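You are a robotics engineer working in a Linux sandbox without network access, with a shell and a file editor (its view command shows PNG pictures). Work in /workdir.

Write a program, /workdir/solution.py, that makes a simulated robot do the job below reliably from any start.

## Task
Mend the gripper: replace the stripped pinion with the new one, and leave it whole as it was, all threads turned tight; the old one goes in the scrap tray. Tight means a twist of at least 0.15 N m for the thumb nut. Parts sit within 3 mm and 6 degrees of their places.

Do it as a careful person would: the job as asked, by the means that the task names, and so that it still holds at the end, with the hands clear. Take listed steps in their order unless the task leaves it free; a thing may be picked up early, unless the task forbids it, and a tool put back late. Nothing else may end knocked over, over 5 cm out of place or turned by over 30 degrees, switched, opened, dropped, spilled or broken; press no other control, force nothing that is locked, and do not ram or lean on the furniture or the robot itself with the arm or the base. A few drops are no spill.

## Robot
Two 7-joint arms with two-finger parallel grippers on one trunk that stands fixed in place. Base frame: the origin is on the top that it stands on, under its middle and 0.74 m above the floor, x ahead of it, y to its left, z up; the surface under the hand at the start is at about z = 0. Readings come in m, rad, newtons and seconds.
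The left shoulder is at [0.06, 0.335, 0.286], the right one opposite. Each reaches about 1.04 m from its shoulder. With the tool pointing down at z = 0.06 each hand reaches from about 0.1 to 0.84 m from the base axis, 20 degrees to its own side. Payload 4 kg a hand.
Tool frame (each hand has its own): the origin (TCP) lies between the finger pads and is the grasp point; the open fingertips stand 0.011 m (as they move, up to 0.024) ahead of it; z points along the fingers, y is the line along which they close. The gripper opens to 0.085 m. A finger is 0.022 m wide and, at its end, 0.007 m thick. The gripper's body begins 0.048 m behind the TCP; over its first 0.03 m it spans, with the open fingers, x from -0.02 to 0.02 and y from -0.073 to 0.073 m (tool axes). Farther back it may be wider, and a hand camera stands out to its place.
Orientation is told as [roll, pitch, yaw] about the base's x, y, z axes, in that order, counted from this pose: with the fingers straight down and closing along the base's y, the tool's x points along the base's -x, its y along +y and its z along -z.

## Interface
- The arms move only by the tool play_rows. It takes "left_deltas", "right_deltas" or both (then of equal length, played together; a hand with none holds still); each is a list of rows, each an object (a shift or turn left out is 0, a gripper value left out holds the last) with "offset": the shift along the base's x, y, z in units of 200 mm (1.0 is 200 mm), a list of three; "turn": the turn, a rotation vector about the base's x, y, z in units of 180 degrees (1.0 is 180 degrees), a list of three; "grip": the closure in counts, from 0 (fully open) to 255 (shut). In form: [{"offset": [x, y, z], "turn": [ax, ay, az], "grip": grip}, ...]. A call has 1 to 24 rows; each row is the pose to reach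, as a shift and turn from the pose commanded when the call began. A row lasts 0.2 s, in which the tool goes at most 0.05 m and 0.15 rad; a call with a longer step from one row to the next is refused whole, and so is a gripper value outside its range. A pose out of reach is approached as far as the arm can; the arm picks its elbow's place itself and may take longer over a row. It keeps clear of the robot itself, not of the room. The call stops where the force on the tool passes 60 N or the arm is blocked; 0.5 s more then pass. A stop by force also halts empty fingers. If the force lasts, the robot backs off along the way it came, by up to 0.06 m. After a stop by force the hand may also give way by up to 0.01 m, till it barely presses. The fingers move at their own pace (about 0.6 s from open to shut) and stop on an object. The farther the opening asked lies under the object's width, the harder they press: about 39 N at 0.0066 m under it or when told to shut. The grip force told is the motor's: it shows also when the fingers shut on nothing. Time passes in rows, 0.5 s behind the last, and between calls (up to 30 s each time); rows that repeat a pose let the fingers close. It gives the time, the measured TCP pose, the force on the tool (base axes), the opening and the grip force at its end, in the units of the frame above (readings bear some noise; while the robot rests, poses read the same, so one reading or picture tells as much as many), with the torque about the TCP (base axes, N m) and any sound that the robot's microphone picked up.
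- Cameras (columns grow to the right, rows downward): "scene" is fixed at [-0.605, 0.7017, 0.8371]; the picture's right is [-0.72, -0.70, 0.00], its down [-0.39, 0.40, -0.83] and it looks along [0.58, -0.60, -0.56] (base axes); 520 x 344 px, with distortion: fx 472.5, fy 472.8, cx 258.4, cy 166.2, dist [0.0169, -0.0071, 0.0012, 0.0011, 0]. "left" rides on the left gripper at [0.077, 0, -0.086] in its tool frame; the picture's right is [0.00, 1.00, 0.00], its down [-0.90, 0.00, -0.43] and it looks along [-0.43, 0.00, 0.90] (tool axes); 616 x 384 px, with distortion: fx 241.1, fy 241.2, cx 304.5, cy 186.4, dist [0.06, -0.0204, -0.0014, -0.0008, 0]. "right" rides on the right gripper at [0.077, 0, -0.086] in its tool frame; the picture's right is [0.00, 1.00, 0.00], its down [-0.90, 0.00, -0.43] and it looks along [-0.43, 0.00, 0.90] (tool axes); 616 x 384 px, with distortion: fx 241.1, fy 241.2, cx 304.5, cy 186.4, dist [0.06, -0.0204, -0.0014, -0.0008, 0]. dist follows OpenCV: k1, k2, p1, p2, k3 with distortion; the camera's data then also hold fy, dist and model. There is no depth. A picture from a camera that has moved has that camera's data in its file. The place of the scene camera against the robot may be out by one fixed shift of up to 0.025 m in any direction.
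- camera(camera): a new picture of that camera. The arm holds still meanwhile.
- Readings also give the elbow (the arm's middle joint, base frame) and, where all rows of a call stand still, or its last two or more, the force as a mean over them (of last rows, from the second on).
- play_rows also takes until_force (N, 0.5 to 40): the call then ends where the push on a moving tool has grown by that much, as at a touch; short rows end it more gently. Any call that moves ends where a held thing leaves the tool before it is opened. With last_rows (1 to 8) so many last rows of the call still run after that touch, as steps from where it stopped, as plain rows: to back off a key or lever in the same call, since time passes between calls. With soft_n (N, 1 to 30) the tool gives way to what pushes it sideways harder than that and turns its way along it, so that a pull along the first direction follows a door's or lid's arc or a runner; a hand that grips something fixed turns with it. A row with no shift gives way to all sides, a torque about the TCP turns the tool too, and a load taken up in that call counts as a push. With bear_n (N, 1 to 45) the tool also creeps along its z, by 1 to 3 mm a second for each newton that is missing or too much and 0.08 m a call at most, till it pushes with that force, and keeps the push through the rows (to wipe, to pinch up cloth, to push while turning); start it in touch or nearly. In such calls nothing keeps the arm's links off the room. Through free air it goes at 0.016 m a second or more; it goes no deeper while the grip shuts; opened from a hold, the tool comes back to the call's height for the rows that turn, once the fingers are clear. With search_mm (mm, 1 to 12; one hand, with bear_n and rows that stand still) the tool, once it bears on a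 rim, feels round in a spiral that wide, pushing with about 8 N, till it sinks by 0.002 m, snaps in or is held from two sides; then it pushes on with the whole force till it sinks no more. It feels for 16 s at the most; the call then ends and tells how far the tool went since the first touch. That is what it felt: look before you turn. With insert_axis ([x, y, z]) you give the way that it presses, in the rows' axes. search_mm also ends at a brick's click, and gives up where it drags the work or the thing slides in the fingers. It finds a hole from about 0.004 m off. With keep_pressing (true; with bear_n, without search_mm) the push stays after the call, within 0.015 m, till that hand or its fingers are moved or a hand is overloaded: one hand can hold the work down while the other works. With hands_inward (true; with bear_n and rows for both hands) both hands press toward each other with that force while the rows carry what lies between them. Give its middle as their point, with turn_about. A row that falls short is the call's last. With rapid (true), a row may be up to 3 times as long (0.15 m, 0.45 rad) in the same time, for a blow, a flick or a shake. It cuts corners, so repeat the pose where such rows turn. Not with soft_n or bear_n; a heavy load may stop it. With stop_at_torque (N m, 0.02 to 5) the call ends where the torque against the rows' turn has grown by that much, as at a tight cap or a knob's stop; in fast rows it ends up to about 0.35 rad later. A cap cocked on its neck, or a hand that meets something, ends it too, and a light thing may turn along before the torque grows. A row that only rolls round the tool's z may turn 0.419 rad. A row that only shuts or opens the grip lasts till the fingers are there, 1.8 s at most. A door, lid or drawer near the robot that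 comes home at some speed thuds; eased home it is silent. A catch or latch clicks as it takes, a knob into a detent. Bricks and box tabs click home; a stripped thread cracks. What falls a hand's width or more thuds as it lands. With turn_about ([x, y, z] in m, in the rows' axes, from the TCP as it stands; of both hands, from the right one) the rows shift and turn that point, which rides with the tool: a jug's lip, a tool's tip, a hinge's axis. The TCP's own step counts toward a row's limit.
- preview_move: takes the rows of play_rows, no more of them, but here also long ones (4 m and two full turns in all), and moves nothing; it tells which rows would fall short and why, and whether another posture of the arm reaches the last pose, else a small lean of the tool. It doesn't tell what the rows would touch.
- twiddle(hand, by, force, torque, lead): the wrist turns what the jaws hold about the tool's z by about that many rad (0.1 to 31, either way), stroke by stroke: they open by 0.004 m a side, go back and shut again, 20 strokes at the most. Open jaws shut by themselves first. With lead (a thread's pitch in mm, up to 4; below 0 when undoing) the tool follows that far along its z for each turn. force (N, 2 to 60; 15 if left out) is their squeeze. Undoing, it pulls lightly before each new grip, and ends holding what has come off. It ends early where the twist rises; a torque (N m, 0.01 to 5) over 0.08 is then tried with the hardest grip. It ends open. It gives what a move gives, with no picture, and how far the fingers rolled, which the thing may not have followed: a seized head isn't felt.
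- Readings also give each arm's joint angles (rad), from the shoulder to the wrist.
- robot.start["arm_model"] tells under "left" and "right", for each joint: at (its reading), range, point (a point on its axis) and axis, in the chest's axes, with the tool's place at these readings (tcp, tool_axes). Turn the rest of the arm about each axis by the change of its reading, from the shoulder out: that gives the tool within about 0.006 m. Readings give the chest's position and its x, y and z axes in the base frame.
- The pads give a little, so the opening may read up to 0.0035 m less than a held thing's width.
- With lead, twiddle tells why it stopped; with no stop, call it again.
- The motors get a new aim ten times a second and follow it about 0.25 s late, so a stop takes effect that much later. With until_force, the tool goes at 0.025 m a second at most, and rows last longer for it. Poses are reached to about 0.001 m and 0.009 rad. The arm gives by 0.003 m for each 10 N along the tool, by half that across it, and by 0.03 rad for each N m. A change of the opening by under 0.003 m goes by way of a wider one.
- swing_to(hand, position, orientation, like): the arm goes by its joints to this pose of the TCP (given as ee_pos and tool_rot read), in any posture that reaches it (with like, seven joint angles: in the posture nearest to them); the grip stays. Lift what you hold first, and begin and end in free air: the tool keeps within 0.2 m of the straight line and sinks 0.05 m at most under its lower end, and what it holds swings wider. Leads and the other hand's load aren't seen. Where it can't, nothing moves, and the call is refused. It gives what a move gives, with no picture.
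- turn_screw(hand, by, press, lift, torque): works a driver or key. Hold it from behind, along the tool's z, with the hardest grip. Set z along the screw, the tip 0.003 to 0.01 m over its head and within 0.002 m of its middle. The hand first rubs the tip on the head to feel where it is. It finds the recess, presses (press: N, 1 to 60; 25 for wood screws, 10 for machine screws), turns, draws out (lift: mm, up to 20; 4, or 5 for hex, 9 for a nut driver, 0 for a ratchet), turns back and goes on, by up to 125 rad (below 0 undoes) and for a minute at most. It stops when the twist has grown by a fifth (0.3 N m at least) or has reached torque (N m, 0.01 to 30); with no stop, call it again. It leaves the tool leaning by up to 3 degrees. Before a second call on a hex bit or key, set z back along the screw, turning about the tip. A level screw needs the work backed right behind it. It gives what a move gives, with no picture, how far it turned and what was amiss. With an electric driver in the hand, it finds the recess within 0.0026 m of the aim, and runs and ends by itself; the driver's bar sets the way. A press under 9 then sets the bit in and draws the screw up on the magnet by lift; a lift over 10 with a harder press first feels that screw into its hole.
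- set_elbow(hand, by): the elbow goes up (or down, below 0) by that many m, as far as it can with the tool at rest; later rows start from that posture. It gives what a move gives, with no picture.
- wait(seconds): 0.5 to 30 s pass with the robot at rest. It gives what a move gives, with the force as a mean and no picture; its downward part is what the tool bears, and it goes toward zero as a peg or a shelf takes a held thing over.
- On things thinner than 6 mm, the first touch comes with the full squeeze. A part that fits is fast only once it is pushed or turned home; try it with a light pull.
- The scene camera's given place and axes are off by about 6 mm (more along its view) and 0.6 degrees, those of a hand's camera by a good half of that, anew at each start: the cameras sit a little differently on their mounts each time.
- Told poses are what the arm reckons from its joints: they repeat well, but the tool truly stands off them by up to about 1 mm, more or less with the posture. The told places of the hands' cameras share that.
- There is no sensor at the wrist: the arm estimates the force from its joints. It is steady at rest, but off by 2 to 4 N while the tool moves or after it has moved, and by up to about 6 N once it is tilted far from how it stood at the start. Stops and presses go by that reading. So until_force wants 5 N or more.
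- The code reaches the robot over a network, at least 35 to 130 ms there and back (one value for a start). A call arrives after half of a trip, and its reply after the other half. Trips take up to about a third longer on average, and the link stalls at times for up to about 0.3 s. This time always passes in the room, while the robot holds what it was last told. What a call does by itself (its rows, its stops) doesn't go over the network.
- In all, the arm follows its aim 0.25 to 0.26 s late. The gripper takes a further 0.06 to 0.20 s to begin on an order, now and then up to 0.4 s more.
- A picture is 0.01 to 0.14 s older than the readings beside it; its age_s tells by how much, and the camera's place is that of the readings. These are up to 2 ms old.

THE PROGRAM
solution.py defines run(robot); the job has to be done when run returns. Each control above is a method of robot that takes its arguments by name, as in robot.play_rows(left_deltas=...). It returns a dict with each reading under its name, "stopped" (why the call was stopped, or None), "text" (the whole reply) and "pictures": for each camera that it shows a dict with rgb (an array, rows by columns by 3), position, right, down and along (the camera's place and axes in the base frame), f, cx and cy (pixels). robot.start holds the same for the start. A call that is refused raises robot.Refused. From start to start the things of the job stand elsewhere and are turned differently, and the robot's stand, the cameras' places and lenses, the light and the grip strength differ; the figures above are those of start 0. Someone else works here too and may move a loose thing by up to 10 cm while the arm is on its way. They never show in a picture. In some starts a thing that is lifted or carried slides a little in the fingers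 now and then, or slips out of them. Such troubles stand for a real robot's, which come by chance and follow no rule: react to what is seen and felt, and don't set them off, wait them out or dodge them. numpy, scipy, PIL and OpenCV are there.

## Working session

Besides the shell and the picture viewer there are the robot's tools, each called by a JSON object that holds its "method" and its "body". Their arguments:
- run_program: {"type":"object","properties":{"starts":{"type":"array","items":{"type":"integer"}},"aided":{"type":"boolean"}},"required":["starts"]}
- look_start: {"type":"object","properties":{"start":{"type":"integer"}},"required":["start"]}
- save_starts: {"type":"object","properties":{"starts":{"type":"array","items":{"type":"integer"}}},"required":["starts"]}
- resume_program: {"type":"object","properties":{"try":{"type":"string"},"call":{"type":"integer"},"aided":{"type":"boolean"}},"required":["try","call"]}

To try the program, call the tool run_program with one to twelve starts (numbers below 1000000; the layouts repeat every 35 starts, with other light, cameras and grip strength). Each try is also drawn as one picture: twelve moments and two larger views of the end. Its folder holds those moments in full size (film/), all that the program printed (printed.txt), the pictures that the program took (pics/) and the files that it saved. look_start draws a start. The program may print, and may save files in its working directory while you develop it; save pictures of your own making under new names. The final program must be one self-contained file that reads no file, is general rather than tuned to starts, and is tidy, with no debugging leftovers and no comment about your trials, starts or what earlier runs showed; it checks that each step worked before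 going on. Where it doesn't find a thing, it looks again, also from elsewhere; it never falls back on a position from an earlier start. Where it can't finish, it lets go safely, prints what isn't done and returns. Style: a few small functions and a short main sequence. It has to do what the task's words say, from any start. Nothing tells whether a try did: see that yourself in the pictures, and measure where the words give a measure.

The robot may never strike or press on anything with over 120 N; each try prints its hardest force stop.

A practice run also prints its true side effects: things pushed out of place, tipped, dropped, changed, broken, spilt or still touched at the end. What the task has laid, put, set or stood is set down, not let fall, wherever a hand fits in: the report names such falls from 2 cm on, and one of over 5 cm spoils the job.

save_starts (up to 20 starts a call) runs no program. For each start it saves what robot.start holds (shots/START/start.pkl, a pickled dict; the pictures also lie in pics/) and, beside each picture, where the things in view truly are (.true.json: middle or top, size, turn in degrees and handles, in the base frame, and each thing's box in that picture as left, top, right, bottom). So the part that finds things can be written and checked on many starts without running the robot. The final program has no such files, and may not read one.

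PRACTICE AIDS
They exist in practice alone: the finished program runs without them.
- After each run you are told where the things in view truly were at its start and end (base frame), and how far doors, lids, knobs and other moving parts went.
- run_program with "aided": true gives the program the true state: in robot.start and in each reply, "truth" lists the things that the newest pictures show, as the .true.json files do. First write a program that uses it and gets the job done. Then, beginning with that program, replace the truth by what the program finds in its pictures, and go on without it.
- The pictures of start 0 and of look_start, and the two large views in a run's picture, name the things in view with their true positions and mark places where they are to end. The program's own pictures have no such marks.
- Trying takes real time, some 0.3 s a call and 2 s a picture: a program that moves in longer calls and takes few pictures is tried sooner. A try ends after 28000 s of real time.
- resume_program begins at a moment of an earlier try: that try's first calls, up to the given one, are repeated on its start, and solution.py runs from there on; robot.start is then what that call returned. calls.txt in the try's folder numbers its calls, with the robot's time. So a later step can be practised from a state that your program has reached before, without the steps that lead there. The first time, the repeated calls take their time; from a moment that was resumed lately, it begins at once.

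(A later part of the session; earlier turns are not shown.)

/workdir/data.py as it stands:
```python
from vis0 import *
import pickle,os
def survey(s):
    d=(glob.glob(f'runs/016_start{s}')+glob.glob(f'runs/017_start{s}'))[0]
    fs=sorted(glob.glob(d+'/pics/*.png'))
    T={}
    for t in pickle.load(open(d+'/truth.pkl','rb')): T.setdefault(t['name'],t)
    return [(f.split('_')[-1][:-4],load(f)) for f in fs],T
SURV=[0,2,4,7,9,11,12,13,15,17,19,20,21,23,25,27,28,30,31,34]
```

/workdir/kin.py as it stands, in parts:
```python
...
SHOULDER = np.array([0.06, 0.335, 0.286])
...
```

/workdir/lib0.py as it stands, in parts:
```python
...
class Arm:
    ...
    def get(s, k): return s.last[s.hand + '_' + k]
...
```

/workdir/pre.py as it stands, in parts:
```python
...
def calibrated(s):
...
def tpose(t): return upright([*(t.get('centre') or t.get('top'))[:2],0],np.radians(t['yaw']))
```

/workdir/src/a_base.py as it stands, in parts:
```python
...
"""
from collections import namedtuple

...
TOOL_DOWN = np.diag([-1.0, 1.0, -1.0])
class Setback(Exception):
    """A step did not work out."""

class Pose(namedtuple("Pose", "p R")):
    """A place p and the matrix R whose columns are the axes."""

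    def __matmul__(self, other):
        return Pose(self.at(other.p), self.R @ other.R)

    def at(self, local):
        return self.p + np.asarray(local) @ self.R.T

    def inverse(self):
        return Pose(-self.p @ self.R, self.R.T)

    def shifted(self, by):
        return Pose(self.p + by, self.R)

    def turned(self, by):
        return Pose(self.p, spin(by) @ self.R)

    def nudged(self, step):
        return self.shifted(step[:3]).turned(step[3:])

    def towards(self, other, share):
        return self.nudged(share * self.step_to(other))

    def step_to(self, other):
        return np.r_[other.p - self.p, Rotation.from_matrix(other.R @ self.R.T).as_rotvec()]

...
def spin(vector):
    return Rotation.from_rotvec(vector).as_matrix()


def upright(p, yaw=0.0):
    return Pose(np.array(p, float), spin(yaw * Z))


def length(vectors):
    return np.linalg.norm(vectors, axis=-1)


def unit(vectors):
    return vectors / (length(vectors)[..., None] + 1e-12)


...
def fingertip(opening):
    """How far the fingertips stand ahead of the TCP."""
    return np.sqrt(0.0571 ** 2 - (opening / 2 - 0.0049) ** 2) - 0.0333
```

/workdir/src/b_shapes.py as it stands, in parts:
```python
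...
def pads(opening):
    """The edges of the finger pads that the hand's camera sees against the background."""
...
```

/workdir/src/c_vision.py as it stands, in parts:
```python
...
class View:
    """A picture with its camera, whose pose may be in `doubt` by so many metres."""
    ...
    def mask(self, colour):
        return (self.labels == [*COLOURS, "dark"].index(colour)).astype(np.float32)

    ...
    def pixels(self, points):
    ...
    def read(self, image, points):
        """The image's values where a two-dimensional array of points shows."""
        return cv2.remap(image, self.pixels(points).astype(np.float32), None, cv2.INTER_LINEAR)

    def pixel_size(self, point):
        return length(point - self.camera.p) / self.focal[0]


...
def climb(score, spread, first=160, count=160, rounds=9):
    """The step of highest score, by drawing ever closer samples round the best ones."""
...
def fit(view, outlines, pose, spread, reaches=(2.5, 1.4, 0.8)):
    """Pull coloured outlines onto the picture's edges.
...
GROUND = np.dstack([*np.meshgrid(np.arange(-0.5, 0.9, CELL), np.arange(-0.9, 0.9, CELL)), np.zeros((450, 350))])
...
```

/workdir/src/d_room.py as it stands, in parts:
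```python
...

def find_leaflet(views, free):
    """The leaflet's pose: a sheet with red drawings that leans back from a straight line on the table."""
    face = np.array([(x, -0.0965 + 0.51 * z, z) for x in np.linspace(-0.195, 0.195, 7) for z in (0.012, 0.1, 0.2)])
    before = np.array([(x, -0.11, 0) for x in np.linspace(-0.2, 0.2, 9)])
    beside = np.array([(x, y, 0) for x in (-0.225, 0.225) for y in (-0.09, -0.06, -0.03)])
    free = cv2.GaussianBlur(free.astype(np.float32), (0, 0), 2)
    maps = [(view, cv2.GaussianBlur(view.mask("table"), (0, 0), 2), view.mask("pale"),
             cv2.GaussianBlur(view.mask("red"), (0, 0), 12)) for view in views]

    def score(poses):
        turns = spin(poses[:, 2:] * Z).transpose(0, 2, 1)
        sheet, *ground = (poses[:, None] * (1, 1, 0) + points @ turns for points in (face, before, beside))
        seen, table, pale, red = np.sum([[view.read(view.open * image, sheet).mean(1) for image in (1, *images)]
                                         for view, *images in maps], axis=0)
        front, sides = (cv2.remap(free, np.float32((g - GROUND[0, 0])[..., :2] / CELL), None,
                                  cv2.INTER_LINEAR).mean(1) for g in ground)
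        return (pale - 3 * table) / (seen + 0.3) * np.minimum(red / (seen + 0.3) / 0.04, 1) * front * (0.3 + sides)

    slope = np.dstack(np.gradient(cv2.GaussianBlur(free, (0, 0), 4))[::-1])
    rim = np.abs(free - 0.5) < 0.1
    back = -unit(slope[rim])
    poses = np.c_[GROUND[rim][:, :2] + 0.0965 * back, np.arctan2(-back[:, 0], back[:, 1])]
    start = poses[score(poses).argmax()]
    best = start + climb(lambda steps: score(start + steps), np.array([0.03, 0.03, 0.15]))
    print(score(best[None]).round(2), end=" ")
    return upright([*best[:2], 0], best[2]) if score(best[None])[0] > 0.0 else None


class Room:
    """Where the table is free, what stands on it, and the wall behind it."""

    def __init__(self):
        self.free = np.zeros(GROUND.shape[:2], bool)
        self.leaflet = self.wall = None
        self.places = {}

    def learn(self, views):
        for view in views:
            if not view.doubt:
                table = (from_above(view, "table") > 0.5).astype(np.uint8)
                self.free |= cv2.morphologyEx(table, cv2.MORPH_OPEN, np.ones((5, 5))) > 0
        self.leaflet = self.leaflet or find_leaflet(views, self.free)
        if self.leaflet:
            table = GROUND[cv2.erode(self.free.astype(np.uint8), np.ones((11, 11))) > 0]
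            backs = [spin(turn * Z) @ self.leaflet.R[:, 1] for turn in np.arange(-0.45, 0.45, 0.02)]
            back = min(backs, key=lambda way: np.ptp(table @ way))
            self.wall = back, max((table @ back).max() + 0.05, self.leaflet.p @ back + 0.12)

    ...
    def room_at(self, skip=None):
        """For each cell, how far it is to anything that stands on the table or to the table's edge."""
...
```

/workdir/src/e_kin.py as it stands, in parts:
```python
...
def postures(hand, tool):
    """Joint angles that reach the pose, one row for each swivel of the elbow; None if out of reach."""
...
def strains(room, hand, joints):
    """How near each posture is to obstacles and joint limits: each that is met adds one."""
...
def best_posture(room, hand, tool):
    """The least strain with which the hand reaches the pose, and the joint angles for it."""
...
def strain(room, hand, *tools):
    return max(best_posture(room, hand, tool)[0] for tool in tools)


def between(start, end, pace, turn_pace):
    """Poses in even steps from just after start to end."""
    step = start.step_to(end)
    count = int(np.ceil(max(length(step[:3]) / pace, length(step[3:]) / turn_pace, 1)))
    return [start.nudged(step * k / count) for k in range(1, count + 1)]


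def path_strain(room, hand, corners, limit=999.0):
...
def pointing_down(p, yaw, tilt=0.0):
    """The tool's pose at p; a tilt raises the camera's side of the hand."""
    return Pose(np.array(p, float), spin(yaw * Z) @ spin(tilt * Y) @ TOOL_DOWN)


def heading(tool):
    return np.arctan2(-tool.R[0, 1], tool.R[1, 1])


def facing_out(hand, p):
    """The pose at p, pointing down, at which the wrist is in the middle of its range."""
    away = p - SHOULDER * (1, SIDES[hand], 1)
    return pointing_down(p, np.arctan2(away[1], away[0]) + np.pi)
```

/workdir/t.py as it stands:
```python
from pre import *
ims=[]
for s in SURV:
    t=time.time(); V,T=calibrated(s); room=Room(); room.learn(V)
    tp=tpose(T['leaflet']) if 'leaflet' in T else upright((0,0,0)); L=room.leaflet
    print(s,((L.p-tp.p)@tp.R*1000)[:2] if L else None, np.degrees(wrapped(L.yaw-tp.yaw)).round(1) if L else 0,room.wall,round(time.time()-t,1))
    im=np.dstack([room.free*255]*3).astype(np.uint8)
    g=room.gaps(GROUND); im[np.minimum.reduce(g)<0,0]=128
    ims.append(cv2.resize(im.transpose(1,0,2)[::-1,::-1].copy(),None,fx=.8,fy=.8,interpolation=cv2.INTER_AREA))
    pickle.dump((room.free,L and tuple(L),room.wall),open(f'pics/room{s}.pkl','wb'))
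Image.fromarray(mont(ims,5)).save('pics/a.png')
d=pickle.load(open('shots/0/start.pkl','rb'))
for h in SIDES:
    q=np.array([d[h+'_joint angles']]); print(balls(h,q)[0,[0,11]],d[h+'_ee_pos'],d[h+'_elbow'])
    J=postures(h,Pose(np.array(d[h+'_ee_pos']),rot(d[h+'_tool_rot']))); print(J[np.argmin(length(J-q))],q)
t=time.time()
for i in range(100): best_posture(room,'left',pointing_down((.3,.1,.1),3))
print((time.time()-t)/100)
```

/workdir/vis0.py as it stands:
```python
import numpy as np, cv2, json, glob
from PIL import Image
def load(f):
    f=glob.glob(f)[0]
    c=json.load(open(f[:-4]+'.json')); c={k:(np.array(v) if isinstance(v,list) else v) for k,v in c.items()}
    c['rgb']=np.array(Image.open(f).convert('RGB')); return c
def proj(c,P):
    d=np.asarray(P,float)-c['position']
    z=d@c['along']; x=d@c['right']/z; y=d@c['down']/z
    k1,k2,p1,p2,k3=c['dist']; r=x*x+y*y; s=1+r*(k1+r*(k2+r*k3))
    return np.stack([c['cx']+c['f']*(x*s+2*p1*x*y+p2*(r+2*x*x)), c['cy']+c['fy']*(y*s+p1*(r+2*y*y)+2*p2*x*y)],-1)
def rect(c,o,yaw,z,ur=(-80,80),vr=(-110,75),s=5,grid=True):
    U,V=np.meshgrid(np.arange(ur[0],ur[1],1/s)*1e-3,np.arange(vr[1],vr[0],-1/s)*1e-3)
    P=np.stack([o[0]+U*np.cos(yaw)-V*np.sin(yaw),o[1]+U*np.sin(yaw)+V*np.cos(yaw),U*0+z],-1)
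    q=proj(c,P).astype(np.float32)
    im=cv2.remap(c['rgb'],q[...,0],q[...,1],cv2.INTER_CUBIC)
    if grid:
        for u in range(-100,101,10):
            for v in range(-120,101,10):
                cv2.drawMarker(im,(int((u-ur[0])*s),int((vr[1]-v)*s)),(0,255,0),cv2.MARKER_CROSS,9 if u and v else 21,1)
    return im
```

View /workdir/pics/a.png

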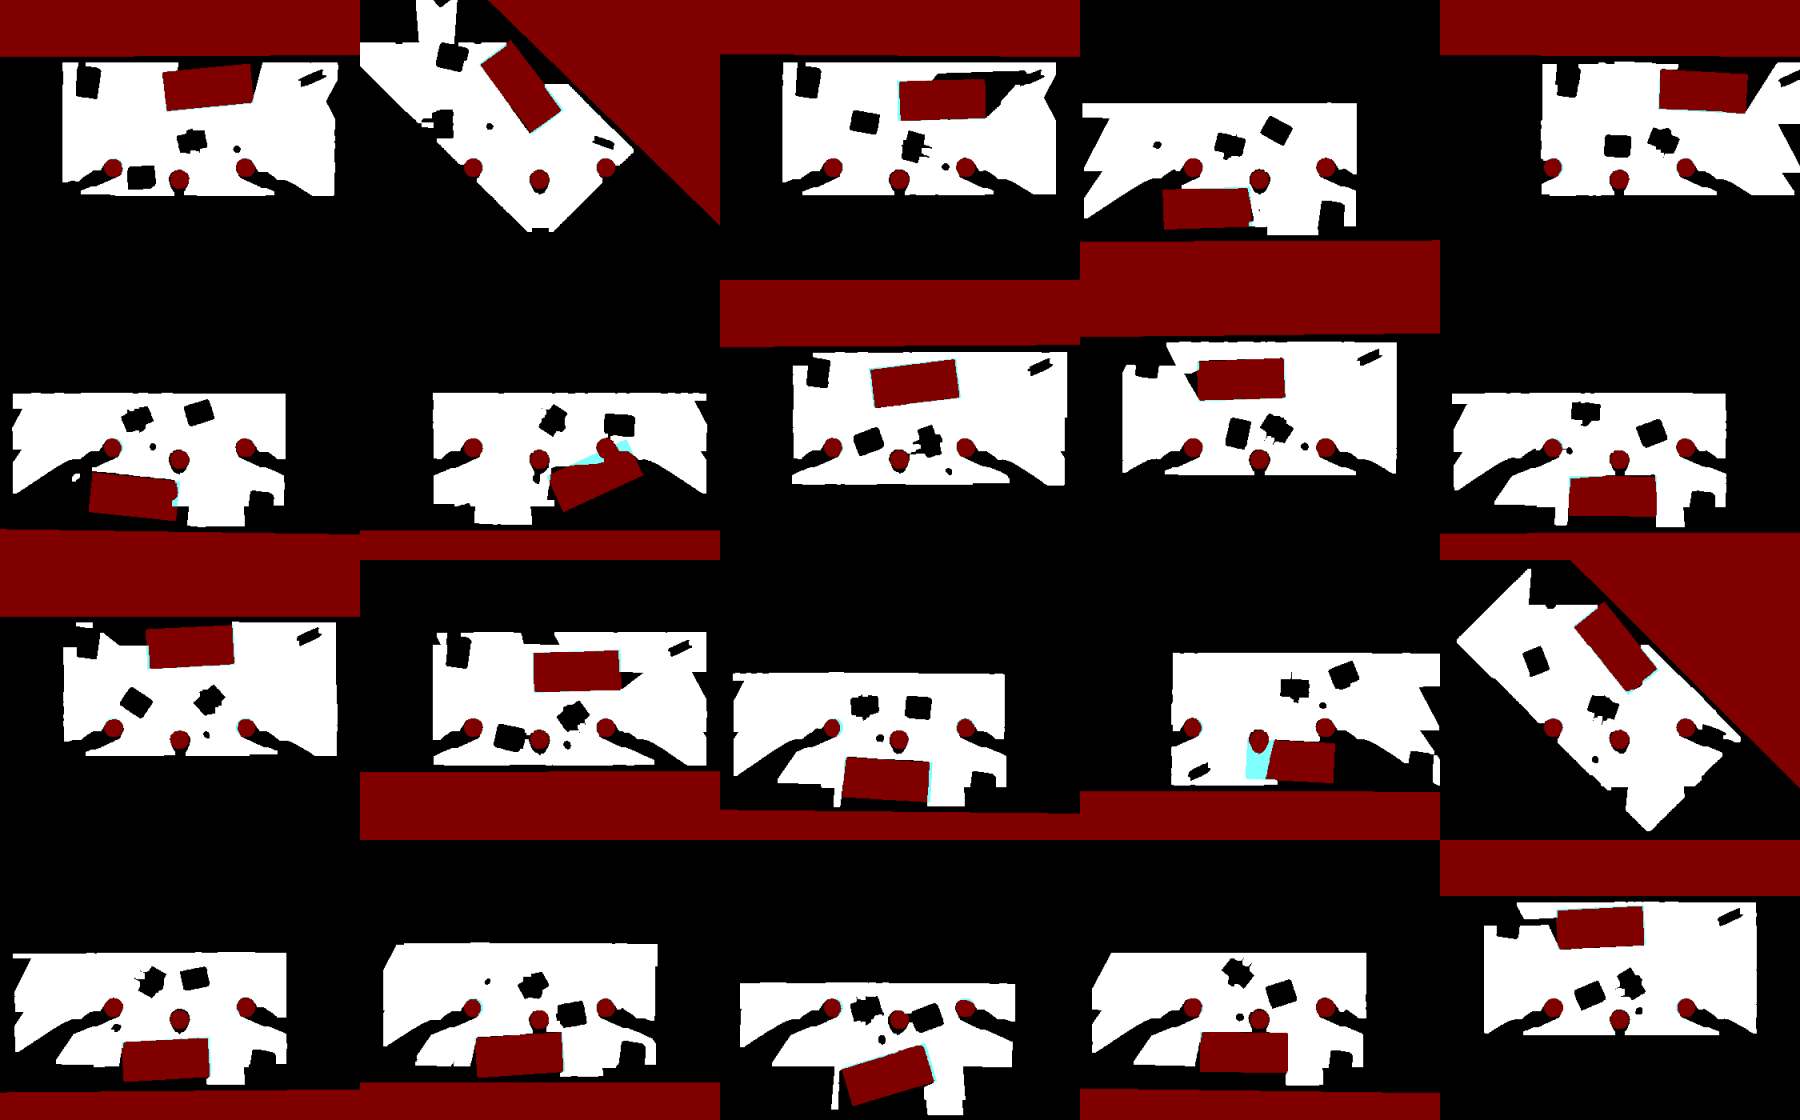

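```bash
cd /workdir && python3 - <<'E'
s=open('src/d_room.py').read()
a=s.index('def find_leaflet'); b=s.index('class Room')
s=s[:a]+'''def find_leaflet(views, free, work):
    """The leaflet's pose: a sheet with red drawings that faces the work and leans back from it."""
    face = np.array([(x, -0.0965 + 0.51 * z, z) for x in np.linspace(-0.195, 0.195, 7) for z in (0.012, 0.1, 0.2)])
    under = np.array([(x, y, 0) for x in np.linspace(-0.2, 0.2, 9) for y in (-0.085, -0.03)])
    around = np.array([(x, -0.11, 0) for x in np.linspace(-0.2, 0.2, 12)]
                      + [(x, y, 0) for x in (-0.225, 0.225) for y in (-0.09, -0.06, -0.03)])
    free = cv2.GaussianBlur(free.astype(np.float32), (0, 0), 1.5)
    maps = [(view, view.open * view.mask("pale"), view.open * cv2.GaussianBlur(view.mask("red"), (0, 0), 12))
            for view in views]

    def score(poses):
        turns = spin(poses[:, 2:] * Z).transpose(0, 2, 1)
        sheet, *ground = (poses[:, None] * (1, 1, 0) + points @ turns for points in (face, under, around))
        seen, pale, red = np.sum([[view.read(image, sheet).mean(1) for image in (view.open, *images)]
                                  for view, *images in maps], axis=0) + [[0.3], [0], [0]]
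        inside, outside = (cv2.remap(free, np.float32((g - GROUND[0, 0])[..., :2] / CELL), None,
                                     cv2.INTER_LINEAR).mean(1) for g in ground)
        facing = np.sum((poses * (1, 1, 0) - work) * turns[:, 1], axis=1) > 0
        return facing * pale / seen * np.minimum(red / seen / 0.04, 1) * (outside - 3 * inside)

    slope = np.dstack(np.gradient(cv2.GaussianBlur(free, (0, 0), 4))[::-1])
    rim = np.abs(free - 0.5) < 0.15
    back = -unit(slope[rim])
    poses = np.c_[GROUND[rim][:, :2] + 0.0965 * back, np.arctan2(-back[:, 0], back[:, 1])]
    poses = np.array([start + climb(lambda steps: score(start + steps), np.array([0.06, 0.06, 0.2]), 400)
                      for start in poses[np.argsort(-score(poses))[:100:20]]])
    best = poses[score(poses).argmax()]
    print(score(poses).round(2), end=" ")
    return upright([*best[:2], 0], best[2]) if score(poses).max() > 0.1 else None


'''+s[b:]
s=s.replace("        self.leaflet = self.leaflet or find_leaflet(views, self.free)\n","        if GRIPPER.name in self.places and not self.leaflet:\n            self.leaflet = find_leaflet(views, self.free, self.places[GRIPPER.name].p)\n")
open('src/d_room.py','w').write(s)
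E
sed -i "s/room=Room(); room.learn(V)/room=Room(); room.places['gripper']=tpose(T['window cover']); room.learn(V)/" t.py; python3 t.py | head -20
```

```text
[0.32 0.32 0.32 0.32 0.32] 0 [4.44 1.64] -0.5 (array([1.  , 0.01, 0.  ]), np.float64(0.6172430473193644)) 1.2
[0.28 0.19 0.19 0.28 0.14] 2 [-0.93  1.31] -0.1 (array([ 0.73, -0.69,  0.  ]), np.float64(0.4671318698038504)) 1.2
[0.26 0.26 0.26 0.26 0.06] 4 [1.34 1.03] -0.6 (array([ 1.  , -0.01,  0.  ]), np.float64(0.6180414050758237)) 1.2
[0.13 0.13 0.1  0.11 0.13] 7 [-5.92 -0.87] 0.2 (array([-1.  ,  0.01,  0.  ]), np.float64(0.3054181687085167)) 1.2
[0.27 0.27 0.27 0.27 0.05] 9 [2.82 2.98] -0.1 (array([ 1., -0.,  0.]), np.float64(0.6182107786133801)) 1.2
[0.19 0.19 0.19 0.19 0.19] 11 [-184.82  232.35] 83.5 (array([-1.,  0.,  0.]), np.float64(0.36175806226736185)) 1.2
[0.12 0.06 0.04 0.03 0.03] 12 [10.01  4.11] -0.3 (array([-1.  ,  0.01,  0.  ]), np.float64(0.35522325447620257)) 1.1
[0.21 0.21 0.21 0.21 0.21] 13 [1.08 3.44] 0.1 (array([ 1.  , -0.01,  0.  ]), np.float64(0.5707227508296382)) 1.2
[0.24 0.17 0.16 0.16 0.24] 15 [-5.11 -1.17] -0.1 (array([1., 0., 0.]), np.float64(0.6189744033644572)) 1.2
[0.08 0.05 0.05 0.05 0.05] 17 None 0 None 1.1
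[0.25 0.25 0.25 0.25 0.25] 19 [-2.24  1.4 ] 0.6 (array([1.  , 0.01, 0.  ]), np.float64(0.610242813946188)) 1.1
[0.21 0.21 0.21 0.21 0.15] 20 [1.47 0.29] -0.5 (array([ 1., -0.,  0.]), np.float64(0.5684231925897514)) 1.2
[0.13 0.13 0.13 0.07 0.13] 21 [-201.29   62.36] 86.4 (array([-1.  ,  0.01,  0.  ]), np.float64(0.3597927180283458)) 1.2
[0.07 0.07 0.04 0.04 0.06] 23 None 0 None 1.2
[0.15 0.15 0.15 0.15 0.04] 25 [4.19 6.36] 0.6 (array([ 0.72, -0.7 ,  0.  ]), np.float64(0.4617119599883286)) 1.1
[0.18 0.18 0.18 0.06 0.05] 27 [-200.58   65.86] 93.5 (array([-1.  ,  0.01,  0.  ]), np.float64(0.35239084584895236)) 1.1
[0.11 0.08 0.07 0.07 0.08] 28 [-176.87   98.82] 93.9 (array([-1.,  0.,  0.]), np.float64(0.3137628774252637)) 1.1
[0.14 0.14 0.14 0.14 0.03] 30 [-281.83   59.81] 107.7 (array([-1.,  0.,  0.]), np.float64(0.5057922086256378)) 1.2
[0.13 0.07 0.06 0.06 0.06] 31 [-164.25   78.62] 89.8 (array([-1.  ,  0.01,  0.  ]), np.float64(0.35593555091406326)) 1.2
[0.22 0.22 0.22 0.22 0.05] 34 [-8.26  2.73] 0.2 (array([1.  , 0.01, 0.  ]), np.float64(0.6170993354088069)) 1.2
```

```bash
cd /workdir && python3 - <<'E'
s=open('src/d_room.py').read()
s=s.replace('    print(score(poses).round(2), end=" ")\n','').replace("[:100:20]","[:240:20]").replace("score(poses).max() > 0.1","score(poses).max() > 0.03")
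open('src/d_room.py','w').write(s)
s=open('src/c_vision.py').read()
s=s.replace('''    def pixel_size(self, point):''','''    def hide(self, points):
        """Leave out the part of the picture that a convex body with these corners covers."""
        cv2.fillConvexPoly(self.open, cv2.convexHull(np.int32(self.pixels(points).round())), 0)

    def pixel_size(self, point):''')
open('src/c_vision.py','w').write(s)
E
cat > src/f_arm.py <<'E'
# ------------------------------------------------------------------ moving an arm

HIGH = 0.37        # the TCP's height for swings, over everything on the table
EASY = 0.9         # a strain up to which a pose needs no second thought


def backed(tool, by):
    return tool.shifted(-by * tool.R[:, 2])


def corners_of(x, y, z):
    return np.array([(a, b, c) for a in x for b in y for c in z])


class Arm:
    """One arm with its gripper and camera."""

    def __init__(self, robot, hand, room):
        self.robot, self.hand, self.room, self.reply = robot, hand, room, robot.start
        self.pose = self.measured()
        self.held = None
        self.mounts, self.lens = [], None

    def reading(self, name):
        return self.reply[f"{self.hand}_{name}"]

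    def measured(self):
        turn = Rotation.from_euler("xyz", self.reading("tool_rot")).as_matrix()
        return Pose(np.array(self.reading("ee_pos")), turn @ TOOL_DOWN)

    @property
    def opening(self):
        return self.reading("gripper_width")

    @property
    def joints(self):
        return np.array(self.reading("joint angles"))

    def call(self, control, aim=None, **arguments):
        """Run a control and keep track of the commanded pose. Gives the reason of a stop, if any."""
        try:
            self.reply = getattr(self.robot, control)(**arguments)
        except self.robot.Refused as refusal:
            raise Setback(f"{control} was refused: {refusal}")
        stop = self.reply["stopped"] or next((key for key in self.reply if "out of reach" in key), "")
        self.pose = self.measured()
        if aim and not stop and length(aim.p - self.pose.p) < 0.002:
            self.pose = aim.towards(self.pose, 0.25)
        return stop

    def rows(self, tools):
        steps = [self.pose.step_to(tool) for tool in tools]
        return [{"offset": list(step[:3] / 0.2), "turn": list(step[3:] / np.pi)} for step in steps]

    def play(self, tools, closure=None, **options):
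        rows = [row if closure is None else dict(row, grip=closure) for row in self.rows(tools)]
        stop = self.call("play_rows", tools[-1], **{f"{self.hand}_deltas": rows}, **options)
        self.check_hold()
        return stop

    def check_hold(self):
        if self.held and self.opening < self.held.width - 0.005:
            held, self.held = self.held, None
            raise Dropped(held.thing)

    def move(self, *corners, pace=0.04):
        tools = [tool for start, end in zip((self.pose, *corners), corners)
                 for tool in between(start, end, pace, 0.13)]
        for first in range(0, len(tools), 24):
            stop = self.play(tools[first:first + 24])
            if stop:
                raise Setback(f"the {self.hand} arm was stopped: {stop}")

    def feel(self, goal, force=6):
        """Go to the goal slowly, or until the tool meets something. Gives the distance left."""
        self.play(between(self.pose, goal, 0.005, 0.1)[:24], until_force=force)
        return (goal.p - self.pose.p) @ goal.R[:, 2]

    def open(self, width):
        self.held = None
        self.play([self.pose], closure=int(np.clip(round(255 * (1 - width / 0.085)), 0, 255)))

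    def grasp(self, hold):
        self.play([self.pose], closure=255)
        if abs(self.opening - hold.width) > 0.003:
            raise Setback(f"the fingers missed the {hold.thing.name}")
        self.held = hold

    def reaches(self, corners):
        reply = self.robot.preview_move(**{f"{self.hand}_deltas": self.rows(corners)})
        return not any("would fall short" in key for key in reply)

    def routes(self, goal):
        """Ways to the goal, the short ones first."""
        yield [goal]
        middle = self.pose.towards(goal, 0.5)
        middle = middle.shifted(Z * (max(self.pose.p[2], goal.p[2]) - middle.p[2]))
        shifts = corners_of(*[(0, -0.07, 0.07, -0.15, 0.15)] * 2, (0, 0.06, 0.14))
        for shift in sorted(shifts, key=lambda shift: length(shift * (1, 1, 2))):
            yield [middle.shifted(shift), goal]
            yield [facing_out(self.hand, middle.p + shift), goal]

    def travel(self, goal):
        """Go to a pose clear of the table: low and direct if possible, else over the top."""
        limit = max(EASY, strain(self.room, self.hand, self.pose, goal) + 0.3)
        if self.pose.p[2] < HIGH - 0.03:
            clear = (route for route in self.routes(goal)
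                     if path_strain(self.room, self.hand, [self.pose, *route], limit) <= limit)
            for _, route in zip(range(6), clear):
                if self.reaches(route):
                    return self.move(*route, pace=0.03 if self.held else 0.04)
        self.swing(self.perch(goal), best_posture(self.room, self.hand, goal)[1])
        if not self.reaches([goal]):
            self.room.refused.append((self.hand, goal))
            raise Setback(f"the {self.hand} arm cannot reach {goal.p.round(2)}")
        self.move(goal)

    def perch(self, tool):
        """A high pose with a clear straight way to this one."""
        best, least = None, np.inf
        for shift in corners_of(*[(0, -0.08, 0.08, -0.17, 0.17)] * 2, [max(0, HIGH - tool.p[2])]):
            for high in (tool.shifted(shift), pointing_down(tool.p + shift, heading(tool))):
                extra = 2 * length(shift[:2])
                cost = extra + strain(self.room, self.hand, high)
                cost += path_strain(self.room, self.hand, [tool, high], least - cost)
                if cost < least:
                    best, least = high, cost
        return best

    def swing(self, goal, near=None):
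        """Rise, then swing to a high pose, in an easy posture that is not far from `near`."""
        if self.pose.p[2] < HIGH - 0.01:
            self.move(self.perch(self.pose))
        joints = postures(self.hand, goal)
        if joints is None:
            raise Setback(f"the {self.hand} arm cannot reach {goal.p.round(2)}")
        bias = SWIVELS ** 2 if near is None else np.sum((joints - near)[:, [0, 2]] ** 2, axis=1)
        like = joints[np.argmin(strains(self.room, self.hand, joints) + 0.2 * bias)]
        angles = Rotation.from_matrix(goal.R @ TOOL_DOWN).as_euler("xyz")
        stop = self.call("swing_to", goal, hand=self.hand, position=list(goal.p), orientation=list(angles),
                         like=list(like))
        self.check_hold()
        if stop:
            raise Setback(f"the {self.hand} arm was stopped: {stop}")

    def look(self, picture=None):
        view = View(picture or self.robot.camera(camera=self.hand)["pictures"][self.hand])
        self.mounts.append(self.measured().inverse() @ view.told)
        view.open[350:] = 0
        self.correct(view)
        return view

    def correct(self, view):
        """Put the camera where the fingers show it to be, and leave the hand out of the picture."""
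        if self.lens is None:
            return
        first = self.mounts[0]
        mount = first.nudged(np.mean([first.step_to(mount) for mount in self.mounts], axis=0))
        view.tool = view.told @ mount.inverse()
        view.camera = view.tool @ self.lens
        half, tip = self.opening / 2, fingertip(self.opening)
        for side in (-1, 1):
            pad = corners_of((-0.013, 0.011), side * (half + np.array([-0.001, 0.01])), (tip + 0.002, tip - 0.04))
            links = corners_of((-0.02, 0.02), side * (half + np.array([0, 0.035])), (tip - 0.04, -0.065))
            view.hide(view.tool.at(pad))
            view.hide(view.tool.at(np.vstack([links, [(0.005, side * (half + 0.013), tip)]])))
        if self.held:
            view.hide((view.tool @ self.held.tool.inverse()).at(self.held.hull))

    def calibrate(self, views):
        """Find where the camera sits on the hand from pictures of its open fingers."""
        blend = copy.copy(views[0])
        blend.rgb, blend.camera = np.mean([view.rgb for view in views], axis=0), self.mounts[0]
        blend.open = np.ones_like(blend.open)
        outline = [("dark", pads(self.opening))]
        seen, _ = fit(blend, outline, upright((0, 0, 0)), (0.009, 0.009, 0.012, 0, 0, 0), (3, 1.5))
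        seen, share = fit(blend, outline, seen, (0.001, 0.001, 0.001, 0, 0, 0.015), (1.4, 0.8))
        self.lens = seen.inverse() @ self.mounts[0] if share > 0.4 else self.mounts[0]
        for view in views:
            self.correct(view)


E
cat > src/g_plan.py <<'E'
# ------------------------------------------------------------------ choosing hand, grip and place

STUDS = (-0.027, 0.027)
NUT_SEAT, COVER_SEAT, PINION_SEAT, STUD_TOP = 0.040, 0.031, 0.020, 0.048
ANY_TURN = np.arange(12) * np.pi / 6
TILTS = (0.0, 0.25, -0.25, 0.5, -0.5, 0.75, 1.0)

# A way to hold a thing: the tool's pose in the thing's frame, the width between the fingers and
# the corners of a box round the thing.
Hold = namedtuple("Hold", "thing tool tilt width hull")
# A place for a thing, with the turns about the upright that are as good.
Site = namedtuple("Site", "pose turns")
# Who moves a thing, held how, from which pose to which.
Plan = namedtuple("Plan", "cost hand hold source goal")


def holds(thing, tilts):
    width, tips, size = {NUT.name: (0.0238, 0.0048, (0.014, 0.014, 0.016)),
                         COVER.name: (0.0456, 0.0022, (0.046, 0.025, 0.011))
                         }.get(thing.name, (0.0181, 0.012, (0.02, 0.02, 0.025)))
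    hull = corners_of((-size[0], size[0]), (-size[1], size[1]), (-0.002, size[2]))
    found = []
    for tilt in tilts:
        for yaw in (0, np.pi) if thing is COVER else (0,):
            corner = -np.clip(tilt / 0.5, -1, 1) * 0.007
            tool = pointing_down(Z * (tips + (0.0105 - abs(corner)) * abs(np.sin(tilt))), yaw, tilt)
            found.append(Hold(thing, tool.shifted(-tool.R @ (corner, 0, fingertip(width))), tilt, width, hull))
    return found


def ease(room, site, options):
    """For each hand and hold: the least strain at the site, and the thing's pose that goes with it."""
    def cost(hand, hold, pose):
        tool = pose @ hold.tool
        refused = sum(hand == h and length(tool.step_to(other) / np.repeat([0.12, 0.4], 3)) < 1
                      for h, other in room.refused)
        return strain(room, hand, tool, backed(tool, 0.07)) + 0.4 * abs(hold.tilt) + 2 * refused

    poses = [site.pose.turned(turn * Z) for turn in site.turns]
    return [min(((cost(hand, hold, pose), pose) for pose in poses), key=lambda pair: pair[0])
            for hand, hold in options]


def plans(room, thing, source, goals, tilts=(0.0,), hands=tuple(SIDES)):
    """For each goal, the best way to move the thing there from its source."""
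    options = [(hand, hold) for hand in hands for hold in holds(thing, tilts)]
    starts = ease(room, source, options)
    least = min(cost for cost, _ in starts)
    options, starts = zip(*[pair for pair in zip(options, starts) if pair[1][0] < least + 3])
    return [min((Plan(max(start[0], end[0]) + 0.2 * (start[0] + end[0]), *option, start[1], end[1])
                 for option, start, end in zip(options, starts, ease(room, goal, options))), key=cost_of)
            for goal in goals]


def cost_of(plan):
    return plan.cost


def resting_places(room, thing, hand, most=5):
    """Free places near the gripper at which that hand works easily, the best first."""
    places, space = GROUND[::4, ::4].reshape(-1, 3), room.room_at(thing.name)[::4, ::4].ravel() - thing.radius
    cost = np.exp(-np.maximum(space - 0.012, -0.04) / 0.014) + 2 * length(places - room.places[GRIPPER.name].p)
    near = np.argsort(cost)[:200]
    places, cost = places[near], cost[near]
    cost += [min(strain(room, hand, facing_out(hand, p + 0.04 * Z).turned(turn * Z)) for turn in (0, -1.2, 1.2))
             for p in places]
    found = []
    for place in places[np.argsort(cost)]:
        if len(found) < most and all(length(place - site.pose.p) > 0.05 for site in found):
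            found.append(Site(upright(place), ANY_TURN))
    return found


def look_pose(gripper, turn):
    """From here the hand's camera sees the whole gripper, and the fingers close across its cover."""
    tool = gripper @ pointing_down(0.115 * Z, turn)
    return tool.shifted(-0.033 * tool.R[:, 0])


def stance(room, hand):
    """The strain of working on the gripper with this hand, and from which of its two ends."""
    gripper = room.places[GRIPPER.name]
    return min((strain(room, hand, look_pose(gripper, turn), gripper @ pointing_down(0.055 * Z, turn))
                + max(sweep(room, hand, gripper.at((x, 0, 0.068)))[0] for x in STUDS), turn)
               for turn in (0.0, np.pi))


def sweep(room, hand, place):
    """The strain of the easiest half turn of the wrist at this place, and the yaw of its middle."""
    yaws = np.arange(16) * np.pi / 8
    each = np.array([strain(room, hand, pointing_down(place, yaw)) for yaw in yaws])
    worst = np.max([np.roll(each, k) for k in range(-4, 5)], axis=0)
    return worst.min(), yaws[worst.argmin()]


def rest_pose(room, hand, joints):
    """Where an idle arm waits: out to its side, as far as the room allows."""
    def cost(azimuth):
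        tool = out_at(azimuth)
        there, posture = best_posture(room, hand, tool)
        way = strains(room, hand, np.linspace(joints, posture, 12)).max()
        return there + way + 0.5 * abs(azimuth - np.pi / 2)

    def out_at(azimuth):
        place = SHOULDER * (1, 1, 0) + 0.28 * spin(azimuth * Z) @ X + 0.42 * Z
        return facing_out(hand, place * (1, SIDES[hand], 1))
    return out_at(min(np.arange(-1.2, 2.5, 0.2), key=cost))


E
python3 - <<'E'
s=open('/workdir/src/a_base.py').read()
s=s.replace("from collections import namedtuple","import copy\nfrom collections import namedtuple")
s=s.replace('''class Pose(''','''class Dropped(Setback):
    def __init__(self, thing):
        super().__init__(f"the {thing.name} slipped out of the fingers")
        self.thing = thing


class Pose(''')
open('/workdir/src/a_base.py','w').write(s)
s=open('/workdir/src/d_room.py').read()
s=s.replace("        self.places = {}\n","        self.places, self.refused = {}, []\n")
open('/workdir/src/d_room.py','w').write(s)
E
cat > t.py <<'E'
from pre import *
import os
for s in SURV:
    V,T=calibrated(s); room=Room(); room.places['gripper']=tpose(T['window cover']); room.places[TRAY.name]=tpose(T['scrap tray']); room.places[NEW_PINION.name]=tpose(T['new pinion']); room.learn(V)
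    pickle.dump((room.free,tuple(room.leaflet),room.wall,{k:tuple(v) for k,v in room.places.items()}),open(f'pics/room{s}.pkl','wb'))
E
python3 t.py; cat >> pre.py <<'E'
def saved_room(s):
    room=Room(); room.free,L,room.wall,P=pickle.load(open(f'pics/room{s}.pkl','rb')); room.leaflet=Pose(*L); room.places={k:Pose(*v) for k,v in P.items()}
    return room
E
cat > t.py <<'E'
from pre import *
f=lambda p:f"{p.cost:.2f} {p.hand[0]} t{p.hold.tilt}"
for s in SURV:
    t=time.time(); room=saved_room(s); g=room.places['gripper']
    st={h:stance(room,h) for h in SIDES}; h=min(st,key=st.get); out=[]
    for th,n in ((NUT,'n1'),(NUT,'n2'),(COVER,'cover')):
        S=resting_places(room,th._replace(name=n),h); room.places[n]=S[0].pose; out.append(S[0].pose.p[:2])
    S=resting_places(room,NEW_PINION,h)
    well=Site(g.shifted(PINION_SEAT*Z),(0,np.pi)); src=Site(room.places[NEW_PINION.name],ANY_TURN); tray=Site(room.places[TRAY.name].shifted(.004*Z),ANY_TURN)
    d=plans(room,NEW_PINION,src,[well],hands=[h])[0]; v=min(plans(room,NEW_PINION,src,S,TILTS),key=cost_of)
    d2=plans(room,OLD_PINION,well,[tray],hands=[h])[0]; v2=min(plans(room,OLD_PINION,tray,S,TILTS),key=cost_of)
    print(s,h[0],[round(float(min(x[0],99)),2) for x in st.values()],*out,'| new',f(d),'/',f(v),'| old',f(d2),'/',f(v2),round(time.time()-t,1))
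E
python3 t.py
```

```text
0 l [0.22, 0.46] [ 0.24 -0.21] [0.25 0.09] [ 0.27 -0.34] | new 1.09 l t0.0 / 0.57 l t-0.5 | old 11.82 l t0.0 / 0.26 r t0.0 4.1
2 l [1.48, 99.0] [0.43 0.48] [0.43 0.36] [0.44 0.6 ] | new 1.80 l t0.0 / 0.08 r t0.0 | old 0.68 l t0.0 / 0.08 l t0.0 3.5
4 l [1.04, 1.35] [ 0.2  -0.24] [0.2  0.06] [0.44 0.12] | new 1.38 l t0.0 / 0.88 l t-0.25 | old 0.44 l t0.0 / 0.36 l t-0.25 4.0
7 r [3.78, 0.22] [0.25 0.28] [0.32 0.06] [0.03 0.16] | new 1198.81 r t0.0 / 0.37 l t-0.5 | old 0.22 r t0.0 / 0.14 l t0.0 3.9
9 l [0.42, 10.0] [ 0.28 -0.1 ] [ 0.04 -0.16] [ 0.4  -0.04] | new 1198.83 l t0.0 / 0.38 r t-0.5 | old 0.27 l t0.0 / 0.23 r t0.0 3.5
11 r [8.05, 0.41] [0.25 0.06] [0.22 0.36] [-0.   0.2] | new 0.28 r t0.0 / 0.28 r t0.0 | old 0.31 r t0.0 / 0.26 l t-0.25 3.9
12 l [0.27, 0.6] [ 0.25 -0.23] [ 0.09 -0.16] [0.25 0.11] | new 20.97 l t0.0 / 2.46 r t0.75 | old 1198.82 l t0.0 / 0.46 l t-0.25 3.9
13 l [0.62, 8.28] [ 0.22 -0.26] [ 0.2  -0.05] [ 0.2  -0.37] | new 0.31 l t0.0 / 0.31 l t0.0 | old 4.64 l t0.0 / 0.19 r t0.0 4.1
15 l [0.29, 1.31] [ 0.25 -0.24] [ 0.35 -0.26] [ 0.22 -0.36] | new 1.27 l t0.0 / 0.76 l t-0.25 | old 1.21 l t0.0 / 0.21 r t0.0 4.2
17 r [1.84, 0.18] [0.24 0.01] [0.25 0.32] [0.08 0.14] | new 4.05 r t0.0 / 1.13 r t-0.5 | old 4.09 r t0.0 / 0.12 l t0.0 4.2
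19 l [0.19, 1.47] [ 0.28 -0.28] [ 0.27 -0.  ] [ 0.2  -0.36] | new 0.35 l t0.0 / 0.35 l t-0.25 | old 6.26 l t0.0 / 0.11 r t0.0 4.7
20 l [0.46, 7.38] [-0.05 -0.23] [ 0.17 -0.  ] [0.35 0.16] | new 0.37 l t0.0 / 0.49 l t-0.5 | old 4.30 l t0.0 / 0.25 r t0.0 4.4
21 r [6.63, 0.43] [0.25 0.03] [0.25 0.33] [-0.   0.2] | new 1.22 r t0.0 / 0.57 r t-0.25 | old 0.70 r t0.0 / 0.13 l t0.0 4.0
23 l [0.18, 1.6] [ 0.25 -0.02] [ 0.25 -0.31] [ 0.09 -0.16] | new 0.73 l t0.0 / 0.59 l t-0.25 | old 1198.81 l t0.0 / 0.25 r t-0.25 4.7
25 r [0.88, 0.43] [0.24 0.22] [0.32 0.16] [0.4  0.25] | new 0.39 r t0.0 / 0.31 r t-0.25 | old 1198.82 r t0.0 / 0.37 r t0.5 4.6
27 r [2.07, 0.22] [0.25 0.28] [0.04 0.16] [0.19 0.36] | new 1.23 r t0.0 / 0.98 r t-0.25 | old 0.29 r t0.0 / 0.12 l t0.0 4.3
28 r [0.87, 0.66] [0.3  0.14] [ 0.3  -0.07] [0.08 0.17] | new 0.28 r t0.0 / 0.14 r t0.0 | old 6.90 r t0.0 / 0.22 l t0.0 4.7
30 r [11.87, 0.76] [-0.12  0.19] [-0.12  0.28] [-0.39 -0.23] | new 1.95 r t0.0 / 0.65 r t-0.5 | old 3.81 r t0.0 / 0.48 l t-0.25 4.2
31 r [0.64, 0.18] [0.27 0.25] [0.09 0.17] [0.22 0.36] | new 1.19 r t0.0 / 0.75 r t-0.5 | old 1.29 r t0.0 / 0.20 l t0.0 4.5
34 l [0.32, 0.68] [ 0.25 -0.18] [0.28 0.04] [ 0.25 -0.31] | new 1.25 l t0.0 / 0.64 l t-0.25 | old 3.48 l t0.0 / 0.16 r t0.0 4.7
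```

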